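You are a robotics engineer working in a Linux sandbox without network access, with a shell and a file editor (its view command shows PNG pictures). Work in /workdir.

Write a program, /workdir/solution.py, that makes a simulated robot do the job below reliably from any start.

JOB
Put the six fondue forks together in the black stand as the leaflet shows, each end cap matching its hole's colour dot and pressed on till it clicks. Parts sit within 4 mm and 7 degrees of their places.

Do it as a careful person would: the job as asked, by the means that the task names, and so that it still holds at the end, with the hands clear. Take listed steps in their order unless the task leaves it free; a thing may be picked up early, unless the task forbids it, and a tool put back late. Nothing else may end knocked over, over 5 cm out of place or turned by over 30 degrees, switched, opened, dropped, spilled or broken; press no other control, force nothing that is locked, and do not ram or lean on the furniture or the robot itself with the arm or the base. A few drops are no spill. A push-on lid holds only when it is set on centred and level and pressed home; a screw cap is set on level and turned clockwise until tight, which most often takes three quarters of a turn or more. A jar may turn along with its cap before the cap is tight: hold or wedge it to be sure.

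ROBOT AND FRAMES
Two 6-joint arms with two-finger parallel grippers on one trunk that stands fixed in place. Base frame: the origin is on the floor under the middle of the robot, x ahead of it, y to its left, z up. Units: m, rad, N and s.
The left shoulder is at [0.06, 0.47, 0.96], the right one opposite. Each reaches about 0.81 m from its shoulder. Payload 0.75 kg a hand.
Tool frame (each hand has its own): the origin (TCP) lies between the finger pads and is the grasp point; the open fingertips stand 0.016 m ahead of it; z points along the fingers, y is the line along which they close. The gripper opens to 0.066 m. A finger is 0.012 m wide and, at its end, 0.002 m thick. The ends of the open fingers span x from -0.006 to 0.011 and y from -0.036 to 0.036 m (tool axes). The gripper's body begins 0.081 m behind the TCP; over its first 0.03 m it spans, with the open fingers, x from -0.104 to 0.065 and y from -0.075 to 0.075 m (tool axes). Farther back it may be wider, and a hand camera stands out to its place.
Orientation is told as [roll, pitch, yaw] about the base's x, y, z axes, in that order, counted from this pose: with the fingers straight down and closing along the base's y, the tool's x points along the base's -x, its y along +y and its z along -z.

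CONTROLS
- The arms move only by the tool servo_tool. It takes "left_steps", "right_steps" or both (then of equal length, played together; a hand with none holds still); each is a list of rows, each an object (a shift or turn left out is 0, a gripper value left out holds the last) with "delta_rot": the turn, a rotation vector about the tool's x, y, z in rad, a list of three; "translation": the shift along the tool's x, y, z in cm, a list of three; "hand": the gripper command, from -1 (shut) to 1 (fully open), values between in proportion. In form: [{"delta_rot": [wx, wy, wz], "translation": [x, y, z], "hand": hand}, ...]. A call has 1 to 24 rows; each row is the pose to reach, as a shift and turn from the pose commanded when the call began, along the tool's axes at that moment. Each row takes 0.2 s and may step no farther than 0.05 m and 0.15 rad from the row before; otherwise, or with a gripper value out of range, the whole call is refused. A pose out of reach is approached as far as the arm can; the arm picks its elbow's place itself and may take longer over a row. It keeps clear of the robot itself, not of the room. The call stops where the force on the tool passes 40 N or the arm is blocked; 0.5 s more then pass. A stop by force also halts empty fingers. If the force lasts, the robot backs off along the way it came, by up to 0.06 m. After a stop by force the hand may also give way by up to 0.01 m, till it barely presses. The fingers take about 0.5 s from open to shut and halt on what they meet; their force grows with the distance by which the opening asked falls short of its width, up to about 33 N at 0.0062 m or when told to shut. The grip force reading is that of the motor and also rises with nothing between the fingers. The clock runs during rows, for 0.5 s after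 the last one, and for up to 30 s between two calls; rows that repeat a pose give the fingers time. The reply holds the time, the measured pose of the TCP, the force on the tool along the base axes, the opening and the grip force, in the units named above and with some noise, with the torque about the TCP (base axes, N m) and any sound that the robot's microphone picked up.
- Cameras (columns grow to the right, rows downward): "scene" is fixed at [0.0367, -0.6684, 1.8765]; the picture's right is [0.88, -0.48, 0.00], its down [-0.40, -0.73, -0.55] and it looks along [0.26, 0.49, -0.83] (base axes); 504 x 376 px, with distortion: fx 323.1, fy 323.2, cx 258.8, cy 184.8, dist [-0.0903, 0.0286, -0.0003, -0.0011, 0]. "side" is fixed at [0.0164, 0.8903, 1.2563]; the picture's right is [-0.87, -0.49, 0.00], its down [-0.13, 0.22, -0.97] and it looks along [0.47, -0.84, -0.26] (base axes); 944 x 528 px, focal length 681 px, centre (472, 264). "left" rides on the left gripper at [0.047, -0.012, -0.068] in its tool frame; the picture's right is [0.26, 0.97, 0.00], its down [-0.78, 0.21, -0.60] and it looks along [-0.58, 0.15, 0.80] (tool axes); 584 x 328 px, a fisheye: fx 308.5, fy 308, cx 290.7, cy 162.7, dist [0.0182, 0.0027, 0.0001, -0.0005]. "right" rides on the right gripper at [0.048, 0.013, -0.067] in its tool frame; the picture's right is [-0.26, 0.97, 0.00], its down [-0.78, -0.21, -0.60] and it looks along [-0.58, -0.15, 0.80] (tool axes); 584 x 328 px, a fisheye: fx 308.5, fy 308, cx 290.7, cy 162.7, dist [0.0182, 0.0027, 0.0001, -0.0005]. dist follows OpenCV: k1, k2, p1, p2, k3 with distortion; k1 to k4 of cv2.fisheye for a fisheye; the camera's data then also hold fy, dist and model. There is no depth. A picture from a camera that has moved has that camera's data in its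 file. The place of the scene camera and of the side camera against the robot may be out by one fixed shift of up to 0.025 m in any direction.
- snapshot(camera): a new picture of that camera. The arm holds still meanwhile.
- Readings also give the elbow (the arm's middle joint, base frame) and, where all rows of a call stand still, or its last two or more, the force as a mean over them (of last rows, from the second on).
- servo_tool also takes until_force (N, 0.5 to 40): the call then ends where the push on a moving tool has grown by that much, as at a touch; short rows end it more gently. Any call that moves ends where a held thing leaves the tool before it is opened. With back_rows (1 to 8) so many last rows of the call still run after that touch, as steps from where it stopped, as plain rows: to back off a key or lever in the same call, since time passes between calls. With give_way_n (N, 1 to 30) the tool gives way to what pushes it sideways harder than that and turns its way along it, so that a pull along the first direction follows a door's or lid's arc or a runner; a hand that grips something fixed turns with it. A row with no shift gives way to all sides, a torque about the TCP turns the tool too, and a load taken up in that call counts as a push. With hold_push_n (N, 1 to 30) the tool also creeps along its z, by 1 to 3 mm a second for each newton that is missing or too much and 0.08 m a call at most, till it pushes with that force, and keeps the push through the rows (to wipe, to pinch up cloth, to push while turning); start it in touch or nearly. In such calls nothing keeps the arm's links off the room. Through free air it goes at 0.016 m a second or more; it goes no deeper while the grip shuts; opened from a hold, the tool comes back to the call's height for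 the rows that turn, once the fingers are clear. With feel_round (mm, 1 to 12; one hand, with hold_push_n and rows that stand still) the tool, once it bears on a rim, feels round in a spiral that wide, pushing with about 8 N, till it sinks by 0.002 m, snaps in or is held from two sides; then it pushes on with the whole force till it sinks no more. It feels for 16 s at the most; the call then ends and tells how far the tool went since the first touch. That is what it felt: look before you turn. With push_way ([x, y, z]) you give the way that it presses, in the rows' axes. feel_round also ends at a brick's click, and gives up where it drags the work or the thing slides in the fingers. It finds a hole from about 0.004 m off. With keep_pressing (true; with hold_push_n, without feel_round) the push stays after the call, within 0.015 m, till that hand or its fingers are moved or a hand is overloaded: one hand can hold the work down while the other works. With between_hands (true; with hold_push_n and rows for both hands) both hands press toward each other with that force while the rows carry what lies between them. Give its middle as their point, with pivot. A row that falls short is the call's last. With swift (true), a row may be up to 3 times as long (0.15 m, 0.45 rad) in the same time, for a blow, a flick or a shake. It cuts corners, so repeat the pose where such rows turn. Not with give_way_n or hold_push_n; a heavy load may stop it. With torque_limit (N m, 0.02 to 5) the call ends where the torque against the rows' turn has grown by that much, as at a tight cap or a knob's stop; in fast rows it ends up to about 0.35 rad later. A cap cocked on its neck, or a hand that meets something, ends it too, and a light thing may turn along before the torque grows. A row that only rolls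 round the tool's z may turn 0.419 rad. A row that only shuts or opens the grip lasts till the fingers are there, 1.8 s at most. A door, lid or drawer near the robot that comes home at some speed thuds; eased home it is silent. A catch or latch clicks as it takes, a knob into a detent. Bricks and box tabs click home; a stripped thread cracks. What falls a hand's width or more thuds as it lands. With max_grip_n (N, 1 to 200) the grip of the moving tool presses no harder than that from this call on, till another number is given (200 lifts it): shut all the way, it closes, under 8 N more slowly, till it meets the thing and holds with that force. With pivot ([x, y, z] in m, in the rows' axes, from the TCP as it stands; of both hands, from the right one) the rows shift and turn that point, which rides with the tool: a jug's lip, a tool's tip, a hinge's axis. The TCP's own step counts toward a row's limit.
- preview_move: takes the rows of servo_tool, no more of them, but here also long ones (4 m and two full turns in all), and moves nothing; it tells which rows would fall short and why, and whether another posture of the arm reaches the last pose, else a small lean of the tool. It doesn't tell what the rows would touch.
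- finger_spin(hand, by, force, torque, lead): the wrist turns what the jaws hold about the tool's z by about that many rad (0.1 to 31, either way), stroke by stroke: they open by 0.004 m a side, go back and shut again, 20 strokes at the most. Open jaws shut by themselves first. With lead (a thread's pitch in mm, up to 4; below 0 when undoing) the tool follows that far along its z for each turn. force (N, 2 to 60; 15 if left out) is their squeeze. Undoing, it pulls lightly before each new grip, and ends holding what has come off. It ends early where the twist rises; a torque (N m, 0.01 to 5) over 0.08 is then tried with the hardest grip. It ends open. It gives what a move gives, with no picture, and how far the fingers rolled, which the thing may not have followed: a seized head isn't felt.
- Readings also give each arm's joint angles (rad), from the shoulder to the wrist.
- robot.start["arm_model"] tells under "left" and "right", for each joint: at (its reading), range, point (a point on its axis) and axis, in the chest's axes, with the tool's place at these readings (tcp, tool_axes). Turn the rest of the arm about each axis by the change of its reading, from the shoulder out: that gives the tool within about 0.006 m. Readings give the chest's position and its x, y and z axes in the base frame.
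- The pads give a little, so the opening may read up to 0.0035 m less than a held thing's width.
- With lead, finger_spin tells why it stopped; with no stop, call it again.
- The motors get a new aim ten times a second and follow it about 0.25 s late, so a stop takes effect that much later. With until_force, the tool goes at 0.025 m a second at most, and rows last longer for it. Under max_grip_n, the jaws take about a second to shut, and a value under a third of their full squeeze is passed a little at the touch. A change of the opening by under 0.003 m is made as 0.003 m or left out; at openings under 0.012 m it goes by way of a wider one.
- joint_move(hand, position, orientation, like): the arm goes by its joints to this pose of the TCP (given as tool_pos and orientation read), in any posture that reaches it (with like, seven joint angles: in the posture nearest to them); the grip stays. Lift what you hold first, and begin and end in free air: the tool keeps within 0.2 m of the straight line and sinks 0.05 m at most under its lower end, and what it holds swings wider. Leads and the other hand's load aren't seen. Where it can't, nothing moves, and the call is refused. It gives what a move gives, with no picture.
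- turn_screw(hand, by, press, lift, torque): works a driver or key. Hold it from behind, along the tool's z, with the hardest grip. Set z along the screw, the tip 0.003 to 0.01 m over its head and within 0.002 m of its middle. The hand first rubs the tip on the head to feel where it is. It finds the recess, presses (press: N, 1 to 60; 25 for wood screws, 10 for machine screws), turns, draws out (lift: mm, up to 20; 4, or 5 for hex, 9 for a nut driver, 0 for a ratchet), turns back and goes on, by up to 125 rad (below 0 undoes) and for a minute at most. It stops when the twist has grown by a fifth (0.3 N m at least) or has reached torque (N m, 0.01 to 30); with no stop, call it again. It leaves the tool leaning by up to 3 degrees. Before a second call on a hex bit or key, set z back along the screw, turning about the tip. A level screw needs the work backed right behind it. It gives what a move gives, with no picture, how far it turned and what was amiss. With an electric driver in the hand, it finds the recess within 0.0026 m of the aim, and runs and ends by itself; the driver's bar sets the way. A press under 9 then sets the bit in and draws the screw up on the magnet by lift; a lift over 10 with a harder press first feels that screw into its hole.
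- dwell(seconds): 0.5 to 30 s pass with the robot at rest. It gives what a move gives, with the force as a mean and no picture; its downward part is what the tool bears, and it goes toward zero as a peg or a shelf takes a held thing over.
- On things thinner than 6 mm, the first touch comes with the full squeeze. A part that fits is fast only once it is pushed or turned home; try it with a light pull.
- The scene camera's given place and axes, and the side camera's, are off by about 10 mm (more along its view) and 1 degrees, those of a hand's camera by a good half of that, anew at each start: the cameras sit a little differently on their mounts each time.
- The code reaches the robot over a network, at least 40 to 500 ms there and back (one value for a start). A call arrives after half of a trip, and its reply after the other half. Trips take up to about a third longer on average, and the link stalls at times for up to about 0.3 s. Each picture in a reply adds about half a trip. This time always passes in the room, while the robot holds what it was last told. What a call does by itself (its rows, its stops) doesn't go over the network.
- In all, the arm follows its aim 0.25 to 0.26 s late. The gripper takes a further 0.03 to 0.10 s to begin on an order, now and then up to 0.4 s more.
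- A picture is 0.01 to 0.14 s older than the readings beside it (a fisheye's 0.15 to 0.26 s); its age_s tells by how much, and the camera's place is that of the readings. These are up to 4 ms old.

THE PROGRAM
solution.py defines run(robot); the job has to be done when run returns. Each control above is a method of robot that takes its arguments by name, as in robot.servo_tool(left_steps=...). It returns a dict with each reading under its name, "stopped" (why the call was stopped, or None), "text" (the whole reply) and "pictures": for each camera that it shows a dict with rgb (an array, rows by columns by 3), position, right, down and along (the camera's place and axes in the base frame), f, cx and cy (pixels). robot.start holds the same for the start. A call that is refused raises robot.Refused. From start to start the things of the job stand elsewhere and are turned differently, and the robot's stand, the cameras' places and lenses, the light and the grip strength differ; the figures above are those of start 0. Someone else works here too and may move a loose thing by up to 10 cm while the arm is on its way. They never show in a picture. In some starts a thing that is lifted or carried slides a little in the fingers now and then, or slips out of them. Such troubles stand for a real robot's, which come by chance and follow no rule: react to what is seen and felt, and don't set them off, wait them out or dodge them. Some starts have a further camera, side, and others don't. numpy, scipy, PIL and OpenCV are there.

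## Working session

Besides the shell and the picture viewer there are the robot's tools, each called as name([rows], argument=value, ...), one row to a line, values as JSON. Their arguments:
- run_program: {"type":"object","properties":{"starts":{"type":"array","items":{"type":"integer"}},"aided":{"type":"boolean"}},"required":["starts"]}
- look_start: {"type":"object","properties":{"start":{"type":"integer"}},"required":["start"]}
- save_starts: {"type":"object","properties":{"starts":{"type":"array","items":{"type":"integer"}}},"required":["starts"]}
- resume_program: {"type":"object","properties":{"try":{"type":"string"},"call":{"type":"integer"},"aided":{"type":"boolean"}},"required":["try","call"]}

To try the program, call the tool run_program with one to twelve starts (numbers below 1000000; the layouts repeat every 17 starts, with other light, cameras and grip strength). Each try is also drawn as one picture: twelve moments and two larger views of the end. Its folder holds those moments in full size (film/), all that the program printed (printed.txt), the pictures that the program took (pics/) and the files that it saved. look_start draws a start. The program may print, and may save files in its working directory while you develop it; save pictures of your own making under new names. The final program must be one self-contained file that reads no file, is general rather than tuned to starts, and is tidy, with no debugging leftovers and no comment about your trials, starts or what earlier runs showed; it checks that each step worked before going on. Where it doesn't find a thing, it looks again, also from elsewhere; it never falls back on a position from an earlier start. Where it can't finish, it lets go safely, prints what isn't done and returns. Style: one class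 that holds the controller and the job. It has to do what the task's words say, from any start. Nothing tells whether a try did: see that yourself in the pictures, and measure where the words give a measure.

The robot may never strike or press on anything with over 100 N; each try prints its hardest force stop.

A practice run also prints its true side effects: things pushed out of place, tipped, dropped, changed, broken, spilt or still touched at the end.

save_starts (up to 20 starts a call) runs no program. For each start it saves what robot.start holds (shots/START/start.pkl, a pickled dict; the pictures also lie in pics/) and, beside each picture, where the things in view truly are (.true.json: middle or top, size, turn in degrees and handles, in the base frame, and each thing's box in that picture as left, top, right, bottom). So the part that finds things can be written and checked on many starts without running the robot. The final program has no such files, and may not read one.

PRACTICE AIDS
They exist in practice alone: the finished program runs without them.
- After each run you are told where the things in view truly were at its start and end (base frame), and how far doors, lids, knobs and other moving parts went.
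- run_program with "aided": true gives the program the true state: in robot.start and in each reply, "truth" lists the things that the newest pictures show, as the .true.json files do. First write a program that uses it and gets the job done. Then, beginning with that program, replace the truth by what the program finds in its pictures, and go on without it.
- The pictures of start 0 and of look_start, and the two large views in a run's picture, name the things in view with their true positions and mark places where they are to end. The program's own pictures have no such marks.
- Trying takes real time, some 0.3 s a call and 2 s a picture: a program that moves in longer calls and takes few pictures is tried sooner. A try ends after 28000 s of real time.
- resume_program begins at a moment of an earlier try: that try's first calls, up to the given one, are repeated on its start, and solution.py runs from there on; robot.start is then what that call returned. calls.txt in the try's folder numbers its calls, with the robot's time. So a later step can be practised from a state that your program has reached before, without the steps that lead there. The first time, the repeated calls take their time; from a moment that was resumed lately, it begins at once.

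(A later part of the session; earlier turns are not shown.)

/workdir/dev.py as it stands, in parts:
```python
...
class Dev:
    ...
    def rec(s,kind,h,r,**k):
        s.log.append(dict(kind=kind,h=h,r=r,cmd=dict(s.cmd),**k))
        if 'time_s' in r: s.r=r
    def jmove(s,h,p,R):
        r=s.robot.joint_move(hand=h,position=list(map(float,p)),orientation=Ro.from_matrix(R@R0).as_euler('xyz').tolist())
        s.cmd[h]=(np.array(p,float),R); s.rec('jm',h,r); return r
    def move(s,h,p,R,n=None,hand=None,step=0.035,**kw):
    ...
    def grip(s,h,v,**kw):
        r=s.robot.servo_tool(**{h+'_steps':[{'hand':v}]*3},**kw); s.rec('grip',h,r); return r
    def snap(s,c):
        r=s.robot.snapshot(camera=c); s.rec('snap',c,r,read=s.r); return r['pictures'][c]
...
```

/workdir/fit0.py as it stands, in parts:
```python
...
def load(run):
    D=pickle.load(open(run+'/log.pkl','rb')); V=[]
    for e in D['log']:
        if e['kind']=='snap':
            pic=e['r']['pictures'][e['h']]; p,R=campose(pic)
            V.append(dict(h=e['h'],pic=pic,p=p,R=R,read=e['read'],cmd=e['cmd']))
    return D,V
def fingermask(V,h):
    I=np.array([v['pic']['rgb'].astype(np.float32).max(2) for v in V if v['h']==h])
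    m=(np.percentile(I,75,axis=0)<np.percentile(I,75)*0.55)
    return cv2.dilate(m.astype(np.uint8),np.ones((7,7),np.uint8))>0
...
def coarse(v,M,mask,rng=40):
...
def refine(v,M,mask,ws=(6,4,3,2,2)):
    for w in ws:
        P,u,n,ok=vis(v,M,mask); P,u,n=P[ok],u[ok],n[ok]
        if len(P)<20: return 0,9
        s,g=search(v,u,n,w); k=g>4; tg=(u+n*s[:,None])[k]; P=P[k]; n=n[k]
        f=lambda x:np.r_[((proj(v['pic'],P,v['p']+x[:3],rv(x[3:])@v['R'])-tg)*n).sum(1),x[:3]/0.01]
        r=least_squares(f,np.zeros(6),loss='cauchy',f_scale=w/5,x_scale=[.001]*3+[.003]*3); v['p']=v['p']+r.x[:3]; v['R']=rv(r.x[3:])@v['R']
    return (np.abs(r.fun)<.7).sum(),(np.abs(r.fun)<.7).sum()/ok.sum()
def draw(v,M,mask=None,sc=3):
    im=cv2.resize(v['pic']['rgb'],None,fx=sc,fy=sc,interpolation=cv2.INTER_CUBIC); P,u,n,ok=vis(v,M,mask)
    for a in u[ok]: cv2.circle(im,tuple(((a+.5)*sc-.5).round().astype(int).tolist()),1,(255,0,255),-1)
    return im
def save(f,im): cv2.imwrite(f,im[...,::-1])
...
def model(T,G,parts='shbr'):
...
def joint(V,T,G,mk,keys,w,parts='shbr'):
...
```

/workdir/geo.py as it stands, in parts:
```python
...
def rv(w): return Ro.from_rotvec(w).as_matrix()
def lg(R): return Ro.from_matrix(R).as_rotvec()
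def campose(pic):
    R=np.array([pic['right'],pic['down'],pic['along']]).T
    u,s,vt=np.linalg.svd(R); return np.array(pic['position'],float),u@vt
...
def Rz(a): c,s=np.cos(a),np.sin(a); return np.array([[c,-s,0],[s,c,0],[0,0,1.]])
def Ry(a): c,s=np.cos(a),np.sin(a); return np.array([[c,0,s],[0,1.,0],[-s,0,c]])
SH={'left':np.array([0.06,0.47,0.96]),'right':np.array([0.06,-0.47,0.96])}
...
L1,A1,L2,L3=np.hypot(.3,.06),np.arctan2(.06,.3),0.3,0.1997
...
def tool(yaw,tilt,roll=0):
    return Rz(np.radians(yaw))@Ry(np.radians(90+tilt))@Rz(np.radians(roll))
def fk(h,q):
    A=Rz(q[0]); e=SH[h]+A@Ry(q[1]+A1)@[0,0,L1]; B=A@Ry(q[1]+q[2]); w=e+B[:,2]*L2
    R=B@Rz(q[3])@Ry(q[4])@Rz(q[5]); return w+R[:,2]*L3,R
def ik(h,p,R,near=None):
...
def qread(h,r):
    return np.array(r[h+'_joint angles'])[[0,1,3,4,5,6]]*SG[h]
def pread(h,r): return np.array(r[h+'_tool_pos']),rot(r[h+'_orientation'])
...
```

View /workdir/v/a.png

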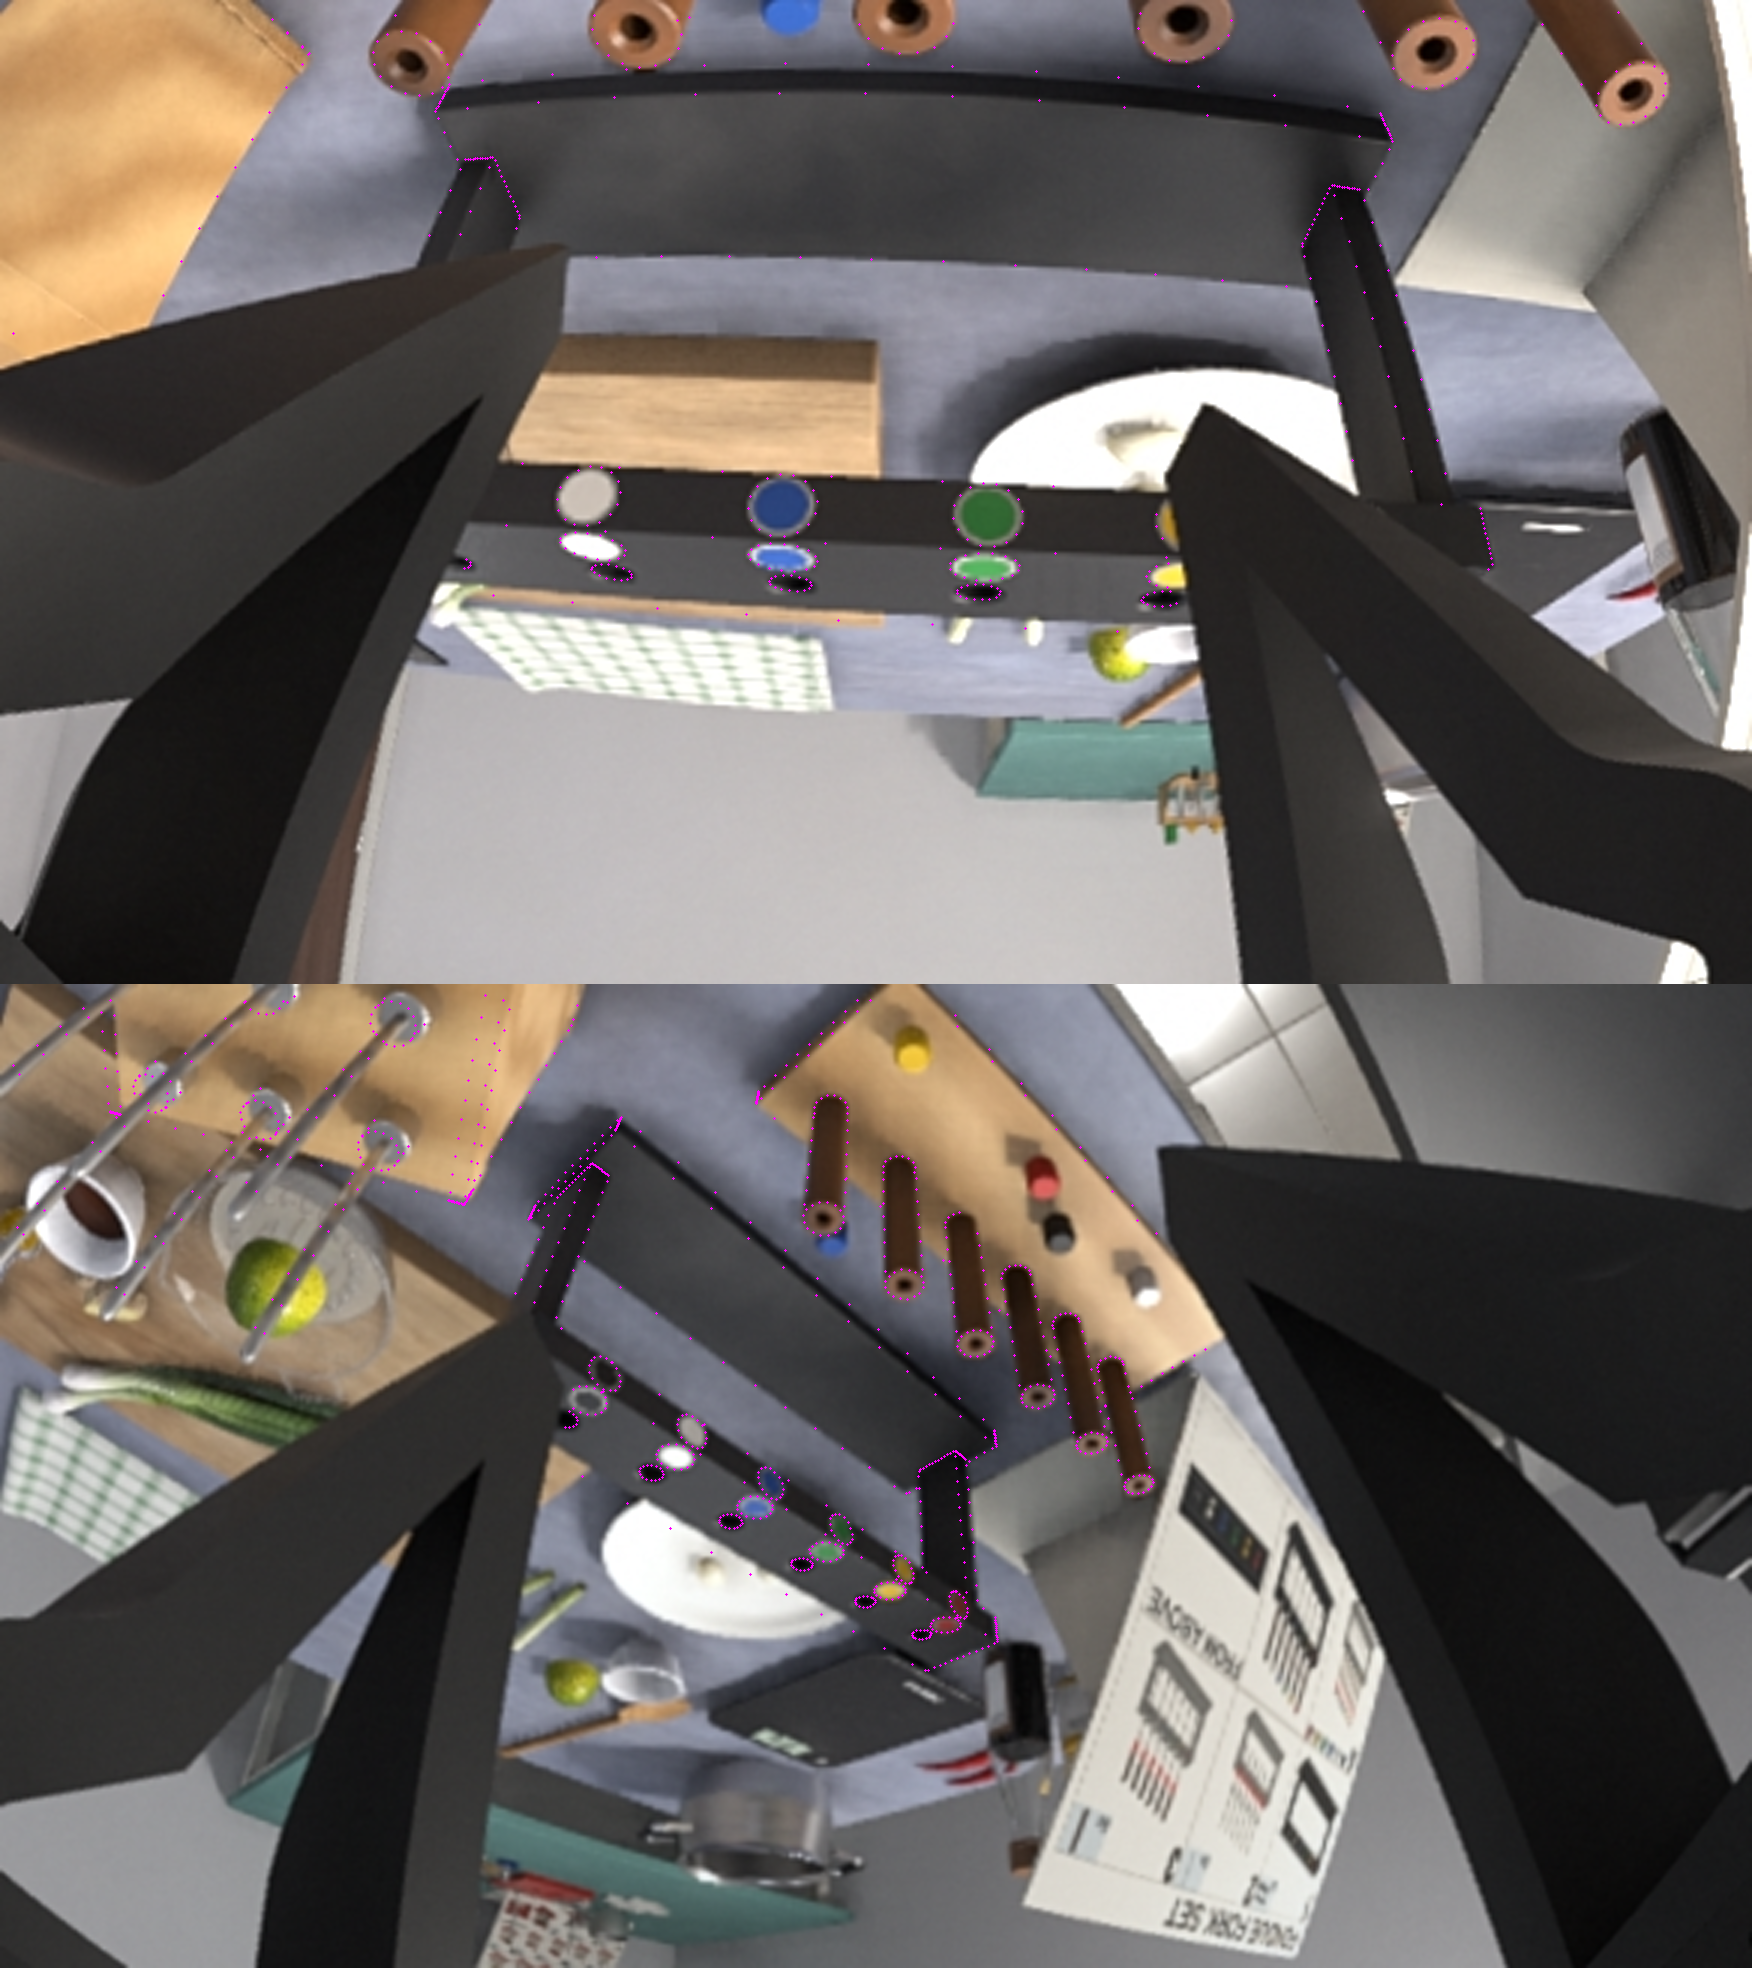

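```bash
cd /workdir; cat > t2.py <<'E'
import os; os.environ['OMP_NUM_THREADS']='1'; os.environ['OPENBLAS_NUM_THREADS']='1'
from fit0 import *
import sys
G=pickle.load(open('G.pkl','rb'))
for run in sys.argv[1:]:
    D,V=load(run); T=D['start']['truth']; mk={h:fingermask(V,h) for h in SH}
    M=model(T,G,'shb')
    for v in V:
        coarse(v,M,mk[v['h']]); v['q']=refine(v,M,mk[v['h']])
    for w in (3,2,2): joint(V,T,G,mk,['sx','sy','sa','boardo','boardx'],w,'shb')
    M=model(T,G,'shb')
    for v in V: v['q']=refine(v,M,mk[v['h']],(2,)); v.pop('gx'); v.pop('gy')
    print([round(v['q'][1],2).item() for v in V])
    pickle.dump((T,V),open(run+'/V.pkl','wb'))
E
(python3 t2.py runs/003_start0 runs/003_start9 & python3 t2.py runs/003_start17; wait)
cat > t3.py <<'E'
from geo import *
np.set_printoptions(precision=2,suppress=True,linewidth=170)
for run in ('0','17','9'):
    T,V=pickle.load(open(f'runs/003_start{run}/V.pkl','rb'))
    for h in SH:
        W=[v for v in V if v['h']==h and v['q'][1]>0.6]
        E=np.array([np.r_[(v['p']-campose(v['pic'])[0])*1000,np.degrees(lg(v['R']@campose(v['pic'])[1].T))] for v in W])
        print(run,h,len(W),'mean',E.mean(0),'std',E.std(0))
        def res(x,nx):
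            x=np.r_[x,np.zeros(30-len(x))]; out=[]
            for v in W:
                p,R=pread(h,v['read']); q=ik(h,p,R,qread(h,v['read']))
                if q is None: q=qread(h,v['read'])
                p0,R0_=fk(h,q); cp,cR=campose(v['pic']); cp=R0_.T@(cp-p0); cR=R0_.T@cR
                e=SH[h]+Rz(q[0])@Ry(q[1]+A1)@[0,0,L1]; w=p0-R0_[:,2]*L3; rad=Rz(q[0])[:,0]; g=w+R0_[:,2]*.08
                B=Rz(q[0])@Ry(q[1]+q[2]); tq=lambda o,ax,ms:sum(m*np.cross(c-o,[0,0,-1])@ax for m,c in ms)
                ms=[(1,g),(.6,(e+w)/2),(.8,(e+SH[h])/2)]
                tau=np.array([0,tq(SH[h],Rz(q[0])[:,1],ms),tq(e,Rz(q[0])[:,1],ms[:2]),tq(w,B[:,2],ms[:1]),tq(w,(B@Rz(q[3]))[:,1],ms[:1]),0])
                p1,R1=fk(h,q+x[:6]+tau*x[12:18]); c1=p1+R1@(cp+x[6:9])+x[18:21]; R1=R1@rv(x[9:12])@cR
                out.append(np.r_[(v['p']-c1)*1000,np.degrees(lg(v['R']@R1.T))*3])
            return np.r_[np.ravel(out),x*np.r_[[10]*6,[100]*3,[50]*3,[1]*6,[100]*12]]
        for nx in (12,18,21):
            r=least_squares(res,np.zeros(nx),args=(nx,),loss='soft_l1'); e=r.fun[:-30].reshape(-1,6)/[1,1,1,3,3,3]
            print('  ',nx,'res',np.median(np.abs(e),0)*1.48,'dq',np.degrees(r.x[:6]),'cam',r.x[6:9]*1000,np.degrees(r.x[9:12]),np.degrees(r.x[12:18]),r.x[18:]*1000)
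E
python3 t3.py
```

```text
[0.88, 0.84, 0.84, 0.82, 0.79, 0.87, 0.88, 0.78, 0.8, 0.85, 0.79, 0.77, 0.82, 0.74, 0.75, 0.82, 0.87, 0.78, 0.72, 0.83, 0.87, 0.84, 0.81, 0.82, 0.85, 0.64, 0.8, 0.76, 0.77, 0.73, 0.88, 0.77, 0.6, 0.79, 0.81, 0.84, 0.83, 0.78, 0.74, 0.83, 0.8, 0.79, 0.83, 0.8, 0.79, 0.77, 0.75, 0.82, 0.75, 0.81, 0.84, 0.7, 0.78, 0.84, 0.83, 0.78, 0.84, 0.77, 0.81, 0.72]
[0.85, 0.84, 0.82, 0.82, 0.78, 0.85, 0.81, 0.77, 0.78, 0.83, 0.79, 0.79, 0.8, 0.73, 0.73, 0.79, 0.85, 0.77, 0.72, 0.82, 0.87, 0.83, 0.76, 0.78, 0.84, 0.6, 0.81, 0.76, 0.79, 0.7, 0.81, 0.74, 0.53, 0.74, 0.78, 0.8, 0.78, 0.73, 0.69, 0.75, 0.78, 0.76, 0.82, 0.77, 0.78, 0.71, 0.71, 0.8, 0.74, 0.75, 0.76, 0.58, 0.75, 0.82, 0.79, 0.8, 0.77, 0.73, 0.76, 0.72]
[0.78, 0.72, 0.71, 0.72, 0.79, 0.8, 0.69, 0.71, 0.74, 0.72, 0.73, 0.66, 0.68, 0.74, 0.76, 0.67, 0.51, 0.76, 0.78, 0.76, 0.66, 0.71, 0.76, 0.66, 0.71, 0.53, 0.69, 0.69, 0.56, 0.76, 0.8, 0.57, 0.8, 0.78, 0.81, 0.82, 0.78, 0.7, 0.83, 0.82, 0.79, 0.82, 0.79, 0.69, 0.81, 0.74, 0.8, 0.8, 0.71, 0.8, 0.84, 0.81, 0.8, 0.79, 0.81, 0.74, 0.83, 0.56, 0.78, 0.57]
0 left 30 mean [ 6.72  1.71 -2.35  0.67  1.01  2.  ] std [1.12 1.41 1.45 0.41 0.33 0.37]
   12 res [0.79 0.86 0.97 0.21 0.24 0.21] dq [ 0.5   0.35 -0.42 -0.26  1.25 -0.84] cam [-1.99  1.4   3.38] [-0.33  0.35 -0.11] [] []
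   18 res [0.84 1.03 0.95 0.16 0.24 0.22] dq [ 0.49  0.39 -1.09 -0.18  1.26 -0.82] cam [-2.56  1.29  3.73] [-0.28  0.09 -0.1 ] [-0.   -0.04  1.56  7.24  8.45  0.  ] []
   21 res [0.81 0.77 1.01 0.12 0.27 0.21] dq [ 0.12  0.73 -1.17 -0.22  1.15 -1.22] cam [-1.3   0.41  4.89] [-0.48  0.02 -0.07] [-0.   -0.24  1.72  7.45  8.03  0.  ] [3.27 2.85 3.2 ]
0 right 28 mean [10.61 -2.23  6.27 -1.38  0.27  2.52] std [1.81 3.   1.84 0.45 0.49 0.35]
   12 res [0.95 0.74 1.6  0.26 0.15 0.3 ] dq [-0.4   0.09 -0.07 -0.31  1.01 -2.94] cam [-10.72  -3.88  -2.55] [-1.1   0.16 -0.07] [] []
   18 res [0.92 0.84 1.48 0.22 0.19 0.22] dq [-0.42  0.1   0.95 -0.34  0.94 -2.99] cam [-11.43  -3.7   -2.48] [-1.14 -0.18 -0.07] [ 0.   -0.05 -2.48 10.4  10.52  0.  ] []
   21 res [1.08 0.72 1.38 0.19 0.22 0.19] dq [-0.15 -0.09  1.62 -0.31  0.87 -2.73] cam [-10.44  -2.52  -0.55] [-1.   -0.36 -0.1 ] [-0.    0.04 -3.39 14.07 13.21 -0.  ] [ 2.74 -1.15  3.01]
17 left 30 mean [-1.15  4.39  0.    0.54  1.02  1.58] std [1.06 1.55 1.66 0.36 0.35 0.34]
   12 res [0.54 0.94 0.9  0.19 0.21 0.22] dq [ 0.54  0.51 -0.51 -0.31  1.28 -0.59] cam [ 3.58  1.62 -4.75] [ 0.09  0.25 -0.09] [] []
   18 res [0.58 1.03 0.89 0.2  0.17 0.18] dq [ 0.54  0.58 -0.79 -0.32  1.24 -0.56] cam [ 3.08  1.63 -4.49] [ 0.12  0.   -0.09] [ 0.   -0.09  0.61  4.92  9.27  0.  ] []
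   21 res [0.41 0.78 0.86 0.12 0.19 0.18] dq [ 0.05  0.74 -0.79 -0.42  1.2  -1.01] cam [ 4.22  0.44 -4.53] [-0.14 -0.05 -0.06] [-0.   -0.21  0.65  3.01  8.86  0.  ] [4.85 2.71 1.23]
17 right 30 mean [11.31 -9.47  0.66 -2.06 -0.11  2.11] std [1.98 2.62 1.87 0.46 0.45 0.47]
   12 res [1.12 1.09 1.35 0.26 0.22 0.29] dq [-0.41  0.09 -0.05 -0.39  0.96 -3.06] cam [-3.49 -9.43  0.49] [-0.38  0.44  0.02] [] []
   18 res [1.2  1.15 1.12 0.2  0.22 0.25] dq [-0.42  0.08  0.48 -0.44  1.02 -3.09] cam [-4.05 -9.27  0.62] [-0.43  0.19  0.02] [ 0.   -0.01 -1.31  7.32  4.6   0.  ] []
   21 res [1.14 0.79 1.06 0.16 0.25 0.24] dq [-0.13 -0.19  1.42 -0.42  0.97 -2.81] cam [-2.63 -8.16  2.08] [-0.28  0.01 -0.01] [-0.    0.11 -2.84 10.85  8.01  0.  ] [ 3.4  -0.49  2.61]
9 left 27 mean [ 3.02 -1.55  6.15  1.12  1.02  0.52] std [3.96 3.12 3.3  0.53 0.68 0.58]
   12 res [3.44 2.05 2.76 0.43 0.54 0.73] dq [ 0.33 -0.18 -0.08 -0.07  1.34  0.27] cam [-6.09 -5.23 -1.74] [0.15 0.61 0.01] [] []
   18 res [3.61 2.43 2.75 0.37 0.55 0.63] dq [ 0.28 -0.22  0.91 -0.33  0.86  0.4 ] cam [-7.59 -5.03 -0.22] [-0.03 -0.    0.03] [-0.   -0.07 -2.57  9.3  36.49  0.  ] []
   21 res [3.82 2.25 2.19 0.44 0.52 0.68] dq [-0.1   1.83 -0.07 -0.25  0.05 -0.27] cam [-4.9  -8.1   8.36] [-0.29 -0.25  0.  ] [ 0.   -1.   -1.16 18.75 35.84  0.  ] [-0.2  11.54 17.26]
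9 right 27 mean [ 4.57  2.8  -3.    2.14  1.1   0.33] std [2.37 4.46 4.32 0.35 0.89 0.67]
   12 res [1.94 2.37 3.92 0.42 0.53 0.53] dq [-0.16 -0.78  0.64  1.98 -1.5   0.36] cam [-4.19 -4.99  7.77] [-0.1   0.45  0.05] [] []
   18 res [1.69 2.12 3.63 0.4  0.47 0.47] dq [-0.3  -0.92  4.83  1.99 -1.73  0.12] cam [-5.9  -4.14  6.87] [-0.17 -0.3   0.04] [ 0.    0.17 -9.89 22.64 17.25  0.  ] []
   21 res [1.26 2.39 2.36 0.43 0.55 0.54] dq [-0.33  0.45  2.    2.04 -2.13  0.13] cam [-9.02 -3.64 13.5 ] [-0.12 -0.02  0.07] [ 0.   -0.34 -4.93 15.88 15.13  0.  ] [ -7.46 -10.03   5.81]
```

```bash
cd /workdir; cat > t4.py <<'E'
from fit0 import *
np.set_printoptions(precision=2,suppress=True,linewidth=170)
G=pickle.load(open('G.pkl','rb'))
T,V=pickle.load(open('runs/003_start9/V.pkl','rb'))
print({k:v for k,v in V[0]['pic'].items() if k!='rgb'})
M=model(T,G,'shb')
save('v/a.png',np.vstack([np.hstack([draw(V[i],M,None,1.6) for i in r]) for r in((4,7),(16,35),(31,42))]))
E
python3 t4.py
```

```text
{'position': array([0.25, 0.12, 1.13]), 'right': array([ 0.17,  0.98, -0.11]), 'down': array([0.53, 0.01, 0.85]), 'along': array([ 0.83, -0.21, -0.51]), 'f': 308.5, 'cx': 290.7, 'cy': 162.7, 'fy': 308.0, 'dist': array([ 0.02,  0.  ,  0.  , -0.  ]), 'model': 'fisheye', 'age_s': 0.233}
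```

View /workdir/v/a.png

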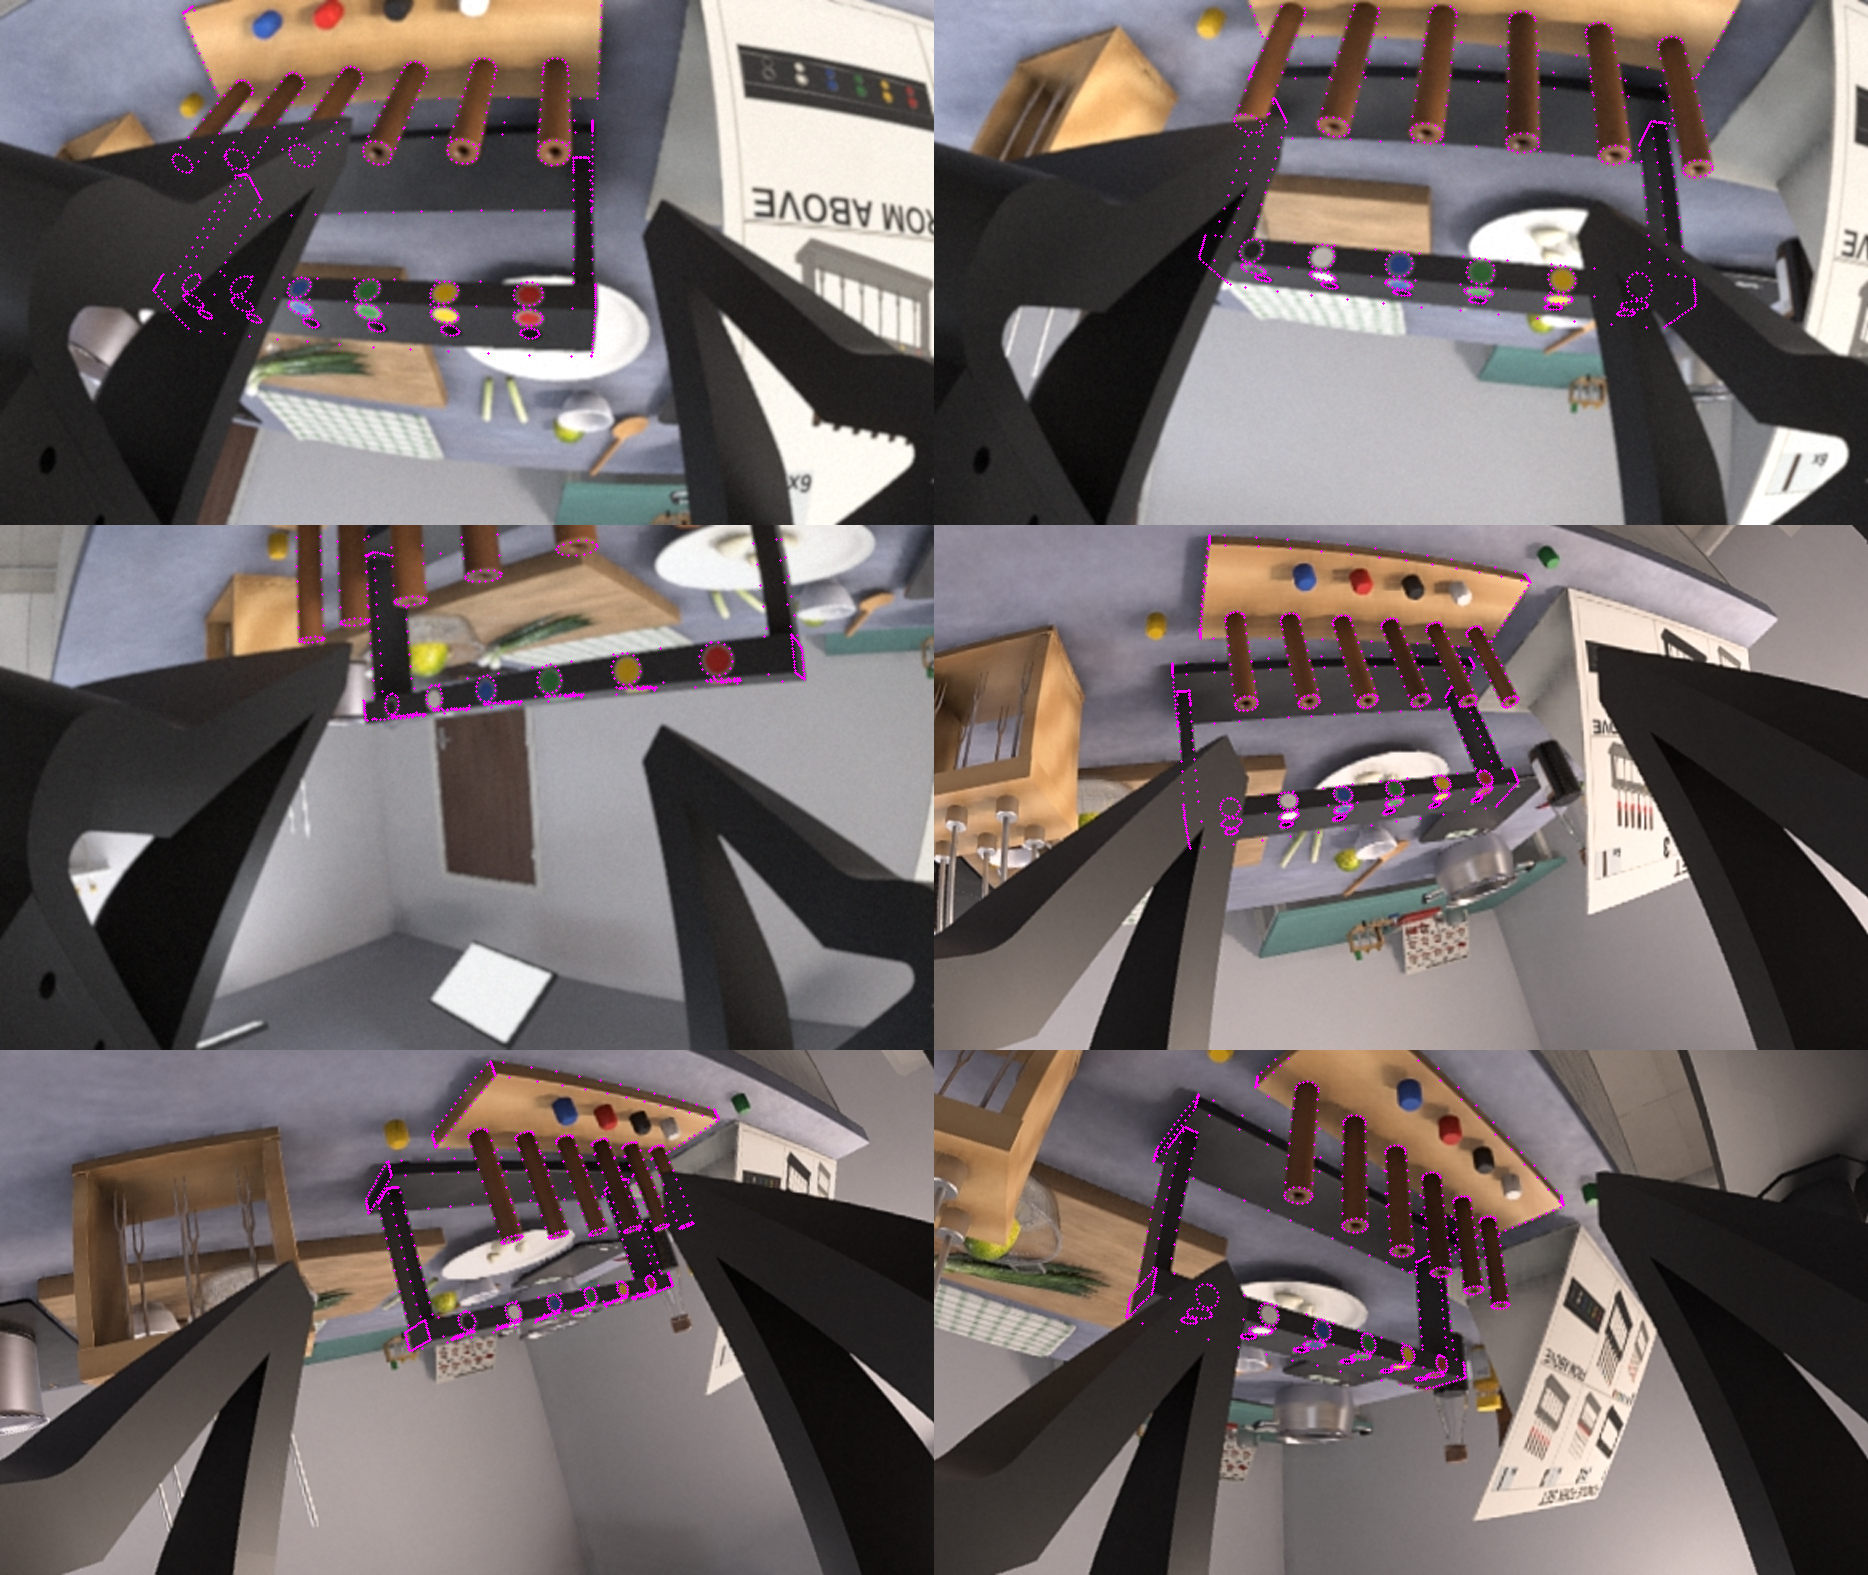

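```bash
cd /workdir; cat > t3.py <<'E'
from geo import *
np.set_printoptions(precision=2,suppress=True,linewidth=190)
for run in ('0','17','9'):
    T,V=pickle.load(open(f'runs/003_start{run}/V.pkl','rb'))
    for h in SH:
        A=[v for v in V if v['h']==h]
        # nominal mount
        ms=[]
        for v in A:
            p,R=pread(h,v['read']); cp,cR=campose(v['pic']); ms.append(np.r_[R.T@(cp-p),lg(R.T@cR)])
        ms=np.array(ms); m=np.median(ms,0); print(run,h,'mount',m[:3]*1000,'spread',ms.std(0)*1000)
        prev=None
        for v in A:
            cp,cR=campose(v['pic']); R=cR@rv(m[3:]).T; p=cp-R@m[:3]; v['qq']=ik(h,p,R,qread(h,v['read'])); v['qc']=ik(h,*v['cmd'][h],v['qq'])
            v['dq']=v['qq']-prev if prev is not None else np.zeros(6); prev=v['qq']
        W=[v for v in A if v['q'][1]>0.55]
        # error in joint space
        def err(v,x):
            R=v['R']@(rv(x[3:6])@rv(m[3:])).T; p=v['p']-R@(m[:3]+x[:3]); q=ik(h,p,R,v['qq'])
            return p,R,q
        def res(x,mode):
            out=[]
            for v in W:
                q=v['qq']+x[6:12]
                if mode==1: q=q+x[12:18]*np.tanh(v['dq']/0.02)
                if mode==2: q=q+x[12:18]*v['dq']
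                if mode==3: q=q+x[12:18]*np.sin(v['qq']*2)+x[18:24]*np.cos(v['qq']*2)
                p1,R1=fk(h,q); out.append(np.r_[(v['p']-p1-R1@(m[:3]+x[:3]))*1000,np.degrees(lg(v['R']@(R1@rv(x[3:6])@rv(m[3:])).T))*3])
            return np.r_[np.ravel(out),x*np.r_[[100]*3,[50]*3,[10]*18]]
        for mode in range(4):
            r=least_squares(res,np.zeros(24),args=(mode,),loss='soft_l1'); e=r.fun[:-24].reshape(-1,6)/[1,1,1,3,3,3]
            print('  ',mode,'res',np.median(np.abs(e),0)*1.48,'dq',np.degrees(r.x[6:12]),'extra',np.degrees(r.x[12:18]))
        Q=np.array([v['qc']-v['qq'] for v in A]); S=np.array([np.sign(v['dq']) for v in A])
        print('   cmd-read (mrad): bias',1000*np.array([(np.median(Q[S[:,j]>0,j])+np.median(Q[S[:,j]<0,j]))/2 for j in range(6)]),'friction',1000*np.array([(np.median(Q[S[:,j]>0,j])-np.median(Q[S[:,j]<0,j]))/2 for j in range(6)]),'std',1000*Q.std(0))
E
python3 t3.py
```

```text
0 left mount [ 47.22 -13.7  -67.8 ] spread [0.48 0.44 0.35 2.89 2.73 1.69]
   0 res [0.79 0.84 0.95 0.21 0.24 0.21] dq [ 0.5   0.36 -0.42 -0.26  1.25 -0.91] extra [0. 0. 0. 0. 0. 0.]
   1 res [0.57 0.8  0.9  0.21 0.23 0.25] dq [ 0.54  0.3  -0.27 -0.27  1.29 -0.9 ] extra [-0.02 -0.16 -0.29 -0.19 -0.2  -0.09]
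   2 res [0.73 0.89 0.84 0.22 0.17 0.19] dq [ 0.55  0.26 -0.22 -0.3   1.29 -0.9 ] extra [-0.1  -0.52 -0.58 -0.51 -0.59 -0.21]
   3 res [0.72 0.88 0.85 0.17 0.25 0.28] dq [ 0.39  0.35 -0.39 -0.35  1.47 -0.93] extra [ 0.03 -0.17  0.08 -0.16  0.32 -0.02]
   cmd-read (mrad): bias [  0.72 -18.07  -7.77   4.44  -2.25   0.31] friction [3.63 7.28 4.2  3.83 0.37 4.95] std [ 4.98  9.97 11.47  4.85  4.88  7.05]
0 right mount [ 47.5   13.16 -68.07] spread [0.42 0.44 0.59 1.84 3.77 2.15]
   0 res [1.07 0.82 1.63 0.28 0.14 0.29] dq [-0.41  0.1  -0.01 -0.3   0.98 -2.91] extra [0. 0. 0. 0. 0. 0.]
   1 res [0.67 0.91 1.19 0.21 0.17 0.2 ] dq [-0.42  0.03  0.04 -0.29  1.09 -2.96] extra [ 0.03 -0.03 -0.13 -0.17 -0.11 -0.1 ]
   2 res [0.87 1.11 1.11 0.19 0.16 0.18] dq [-0.46  0.2  -0.15 -0.3   1.14 -3.01] extra [-0.16 -0.25 -0.37 -0.51 -0.35 -0.23]
   3 res [0.71 0.98 1.54 0.16 0.13 0.24] dq [-0.21  0.05  0.09 -0.62  0.89 -2.97] extra [-0.25 -0.16  0.05 -0.66  0.27 -0.23]
   cmd-read (mrad): bias [  0.67  -9.93 -10.54  -1.32  -3.06   0.2 ] friction [4.14 4.02 5.93 4.   3.33 4.67] std [ 5.85  7.72 11.11  5.96  5.98  7.06]
17 left mount [ 47.24 -13.57 -67.86] spread [0.58 0.47 0.45 3.43 2.58 2.04]
   0 res [0.53 0.93 0.88 0.19 0.21 0.22] dq [ 0.54  0.5  -0.5  -0.31  1.27 -0.63] extra [0. 0. 0. 0. 0. 0.]
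   1 res [0.6  0.64 0.81 0.21 0.19 0.18] dq [ 0.57  0.49 -0.43 -0.34  1.33 -0.61] extra [-0.   -0.08 -0.15 -0.13 -0.11 -0.04]
   2 res [0.5  0.75 0.7  0.21 0.19 0.19] dq [ 0.57  0.44 -0.39 -0.35  1.38 -0.62] extra [ 0.04 -0.23 -0.29 -0.38 -0.31 -0.12]
   3 res [0.62 0.85 0.81 0.18 0.17 0.21] dq [ 0.57  0.64 -0.53 -0.23  1.58 -0.77] extra [ 0.09 -0.11 -0.03 -0.23  0.1  -0.18]
   cmd-read (mrad): bias [  0.06 -14.82 -11.75   4.15  -0.49   0.27] friction [4.06 7.74 7.18 1.94 0.97 5.2 ] std [ 5.5   9.33 10.86  5.46  4.99  7.31]
17 right mount [ 46.8   12.97 -68.74] spread [0.44 0.34 0.54 2.11 4.44 2.09]
   0 res [1.16 1.07 1.31 0.26 0.21 0.3 ] dq [-0.41  0.09 -0.05 -0.4   0.96 -3.  ] extra [0. 0. 0. 0. 0. 0.]
   1 res [0.86 1.36 0.95 0.19 0.17 0.12] dq [-0.43  0.04 -0.01 -0.36  1.1  -3.05] extra [ 0.03 -0.03 -0.1  -0.19 -0.09 -0.08]
   2 res [0.96 1.03 0.91 0.17 0.14 0.18] dq [-0.44  0.13 -0.13 -0.38  1.19 -3.08] extra [-0.05 -0.17 -0.28 -0.49 -0.29 -0.13]
   3 res [1.13 1.01 0.93 0.17 0.17 0.25] dq [-0.24  0.06  0.09 -0.59  0.81 -3.04] extra [-0.21 -0.11  0.02 -0.6   0.23 -0.18]
   cmd-read (mrad): bias [  1.87  -9.73 -11.85  -3.47  -1.47   1.81] friction [3.97 5.66 8.58 4.69 0.63 5.52] std [ 6.72  9.15 12.41  6.95  6.01  8.56]
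9 left mount [ 47.18 -13.8  -67.82] spread [0.35 0.36 0.33 2.43 2.03 1.52]
   0 res [3.19 1.88 2.82 0.41 0.52 0.68] dq [ 0.33 -0.14 -0.19 -0.1   1.39  0.22] extra [0. 0. 0. 0. 0. 0.]
   1 res [1.94 2.21 2.43 0.35 0.42 0.65] dq [ 0.45  0.09 -0.22  0.07  1.34  0.29] extra [-0.29 -0.3  -0.55 -0.41 -0.46 -0.45]
   2 res [1.79 1.21 1.73 0.35 0.33 0.29] dq [ 0.78  0.15  0.04 -0.02  0.93  0.41] extra [-1.94 -2.12 -2.12 -1.69 -1.99 -1.08]
   3 res [2.97 2.83 2.17 0.39 0.51 0.45] dq [ 2.22  0.27 -0.19 -0.6   0.97  0.23] extra [ 1.84 -0.76  0.77  0.18  1.01  0.12]
   cmd-read (mrad): bias [ -0.8  -13.83 -11.57   3.8    2.46  -0.67] friction [ 2.75 10.83 10.53  4.58  4.08  7.2 ] std [ 3.62 12.94 15.32  5.6   6.52  6.95]
9 right mount [ 46.66  12.82 -68.68] spread [0.4  0.35 0.42 2.23 2.34 1.4 ]
   0 res [2.15 3.02 3.82 0.38 0.54 0.58] dq [-0.26 -0.73  0.51  2.04 -1.52  0.28] extra [0. 0. 0. 0. 0. 0.]
   1 res [2.33 1.87 1.84 0.36 0.55 0.35] dq [-0.37 -0.77  0.68  1.84 -1.68  0.18] extra [-0.23 -0.36 -0.74 -0.4  -0.44 -0.41]
   2 res [1.9  1.96 2.45 0.33 0.43 0.29] dq [-0.56 -0.29  0.15  2.08 -1.32 -0.15] extra [-1.   -1.27 -1.48 -1.39 -1.42 -0.83]
   3 res [2.08 2.75 2.61 0.34 0.38 0.32] dq [-0.2  -1.1   0.95  1.86 -1.31 -0.25] extra [-0.41 -0.56  1.05 -1.27  0.79 -0.48]
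   cmd-read (mrad): bias [  0.95  -7.11 -12.74  -2.41  -0.08   1.12] friction [ 5.07  4.85 10.4   6.2   1.86  7.43] std [ 6.23  7.01 12.73  7.3   6.34  8.67]
```

```bash
cd /workdir; cat >> dev.py <<'E'
    def dwell(s,t):
        r=s.robot.dwell(seconds=t); s.rec('dwell',None,r); return r
E
cat > solution.py <<'E'
import sys; sys.path.insert(0,'/workdir')
from dev import *
np.set_printoptions(precision=1,suppress=True,linewidth=170)
def run(robot):
    d=Dev(robot); T=robot.start['truth']; st=[t for t in T if t['name']=='fork stand'][0]
    c=np.array(st['centre'])+[0,0,0.05]
    rng=np.random.default_rng(1)
    park={'left':([0.2,0.35,1.2],tool(-10,70)),'right':([0.2,-0.42,1.22],tool(10,70))}
    for h in SH: d.jmove(h,*park[h])
    for h in SH:
        sg=1 if h=='right' else -1
        n=0
        while n<22:
            p=np.array([rng.uniform(0.2,0.44),c[1]+rng.uniform(-0.28,0.12),rng.uniform(1.06,1.3)])
            if p[0]>0.30 and p[2]<1.19 and p[1]<c[1]-0.08: continue
            if p[0]>0.33 and p[1]>c[1]+0.06: continue
            tg=c+[0,rng.uniform(-.06,.06),rng.uniform(-.04,.03)]; v=tg-p
            R=tool(np.degrees(np.arctan2(v[1],v[0]))+sg*10+rng.uniform(-8,8),np.degrees(np.arctan2(-v[2],np.hypot(v[0],v[1])))+rng.uniform(18,40),rng.uniform(-20,20))
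            q=ik(h,p,R)
            if q is None or q[2]<0.45 or q[4]>2.05 or q[4]<0.3 or abs(q[3])>1.7: continue
            w=p-R[:,2]*0.2
            if h=='left' and (w[0]>0.3): continue
            d.move(h,p,R); d.dwell(1.5); d.snap(h); n+=1
        d.move(h,*park[h])
    d.save(); d.log=[]
    h='right'; p=np.array([0.49,-0.05,1.2]); R=tool(30,28)
    d.move(h,[0.3,-0.2,1.25],R); d.move(h,p,R)
    for t in (0.5,0.5,1,2,5,10): print('creep',t,(pread(h,d.dwell(t))[0]-p)*1000)
    for ax in range(3):
        out=[]
        for s in [1]*7+[-1]*14+[1]*7:
            p=p+np.eye(3)[ax]*s*0.0015; d.move(h,p,R); out.append((pread(h,d.r)[0]-p)*1000)
        print('axis',ax); print(np.array(out).T)
    d.move(h,[0.25,-0.12,1.2],tool(60,30))
    d.move('left',[0.25,0.12,1.2],tool(-60,30))
    for g in (1,0.5,0,-0.5,-0.85,-1,-0.4):
        for h in SH: d.grip(h,g)
        d.dwell(1); print(g,d.r['left_gripper_width'],d.r['right_gripper_width'],d.r['right_gripper_force'])
        for h in SH: d.snap(h)
    d.move('left',[0.25,0.3,1.2],tool(-60,40),hand=1)
    d.move('right',[0.3,-0.05,1.2],tool(0,30))
    d.move('left',[0.26,0.12,1.24],tool(-100,40)); d.dwell(1); d.snap('left')
    d.move('right',[0.3,-0.05,1.2],tool(0,30,90)); d.dwell(1); d.snap('left')
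    d.move('right',[0.3,-0.05,1.2],tool(0,30,-90)); d.dwell(1); d.snap('left')
    for c in ('side','scene'): d.snap(c)
    pickle.dump(dict(start=robot.start,log=d.log),open('log2.pkl','wb'))
E
```

```text
(no output)
```

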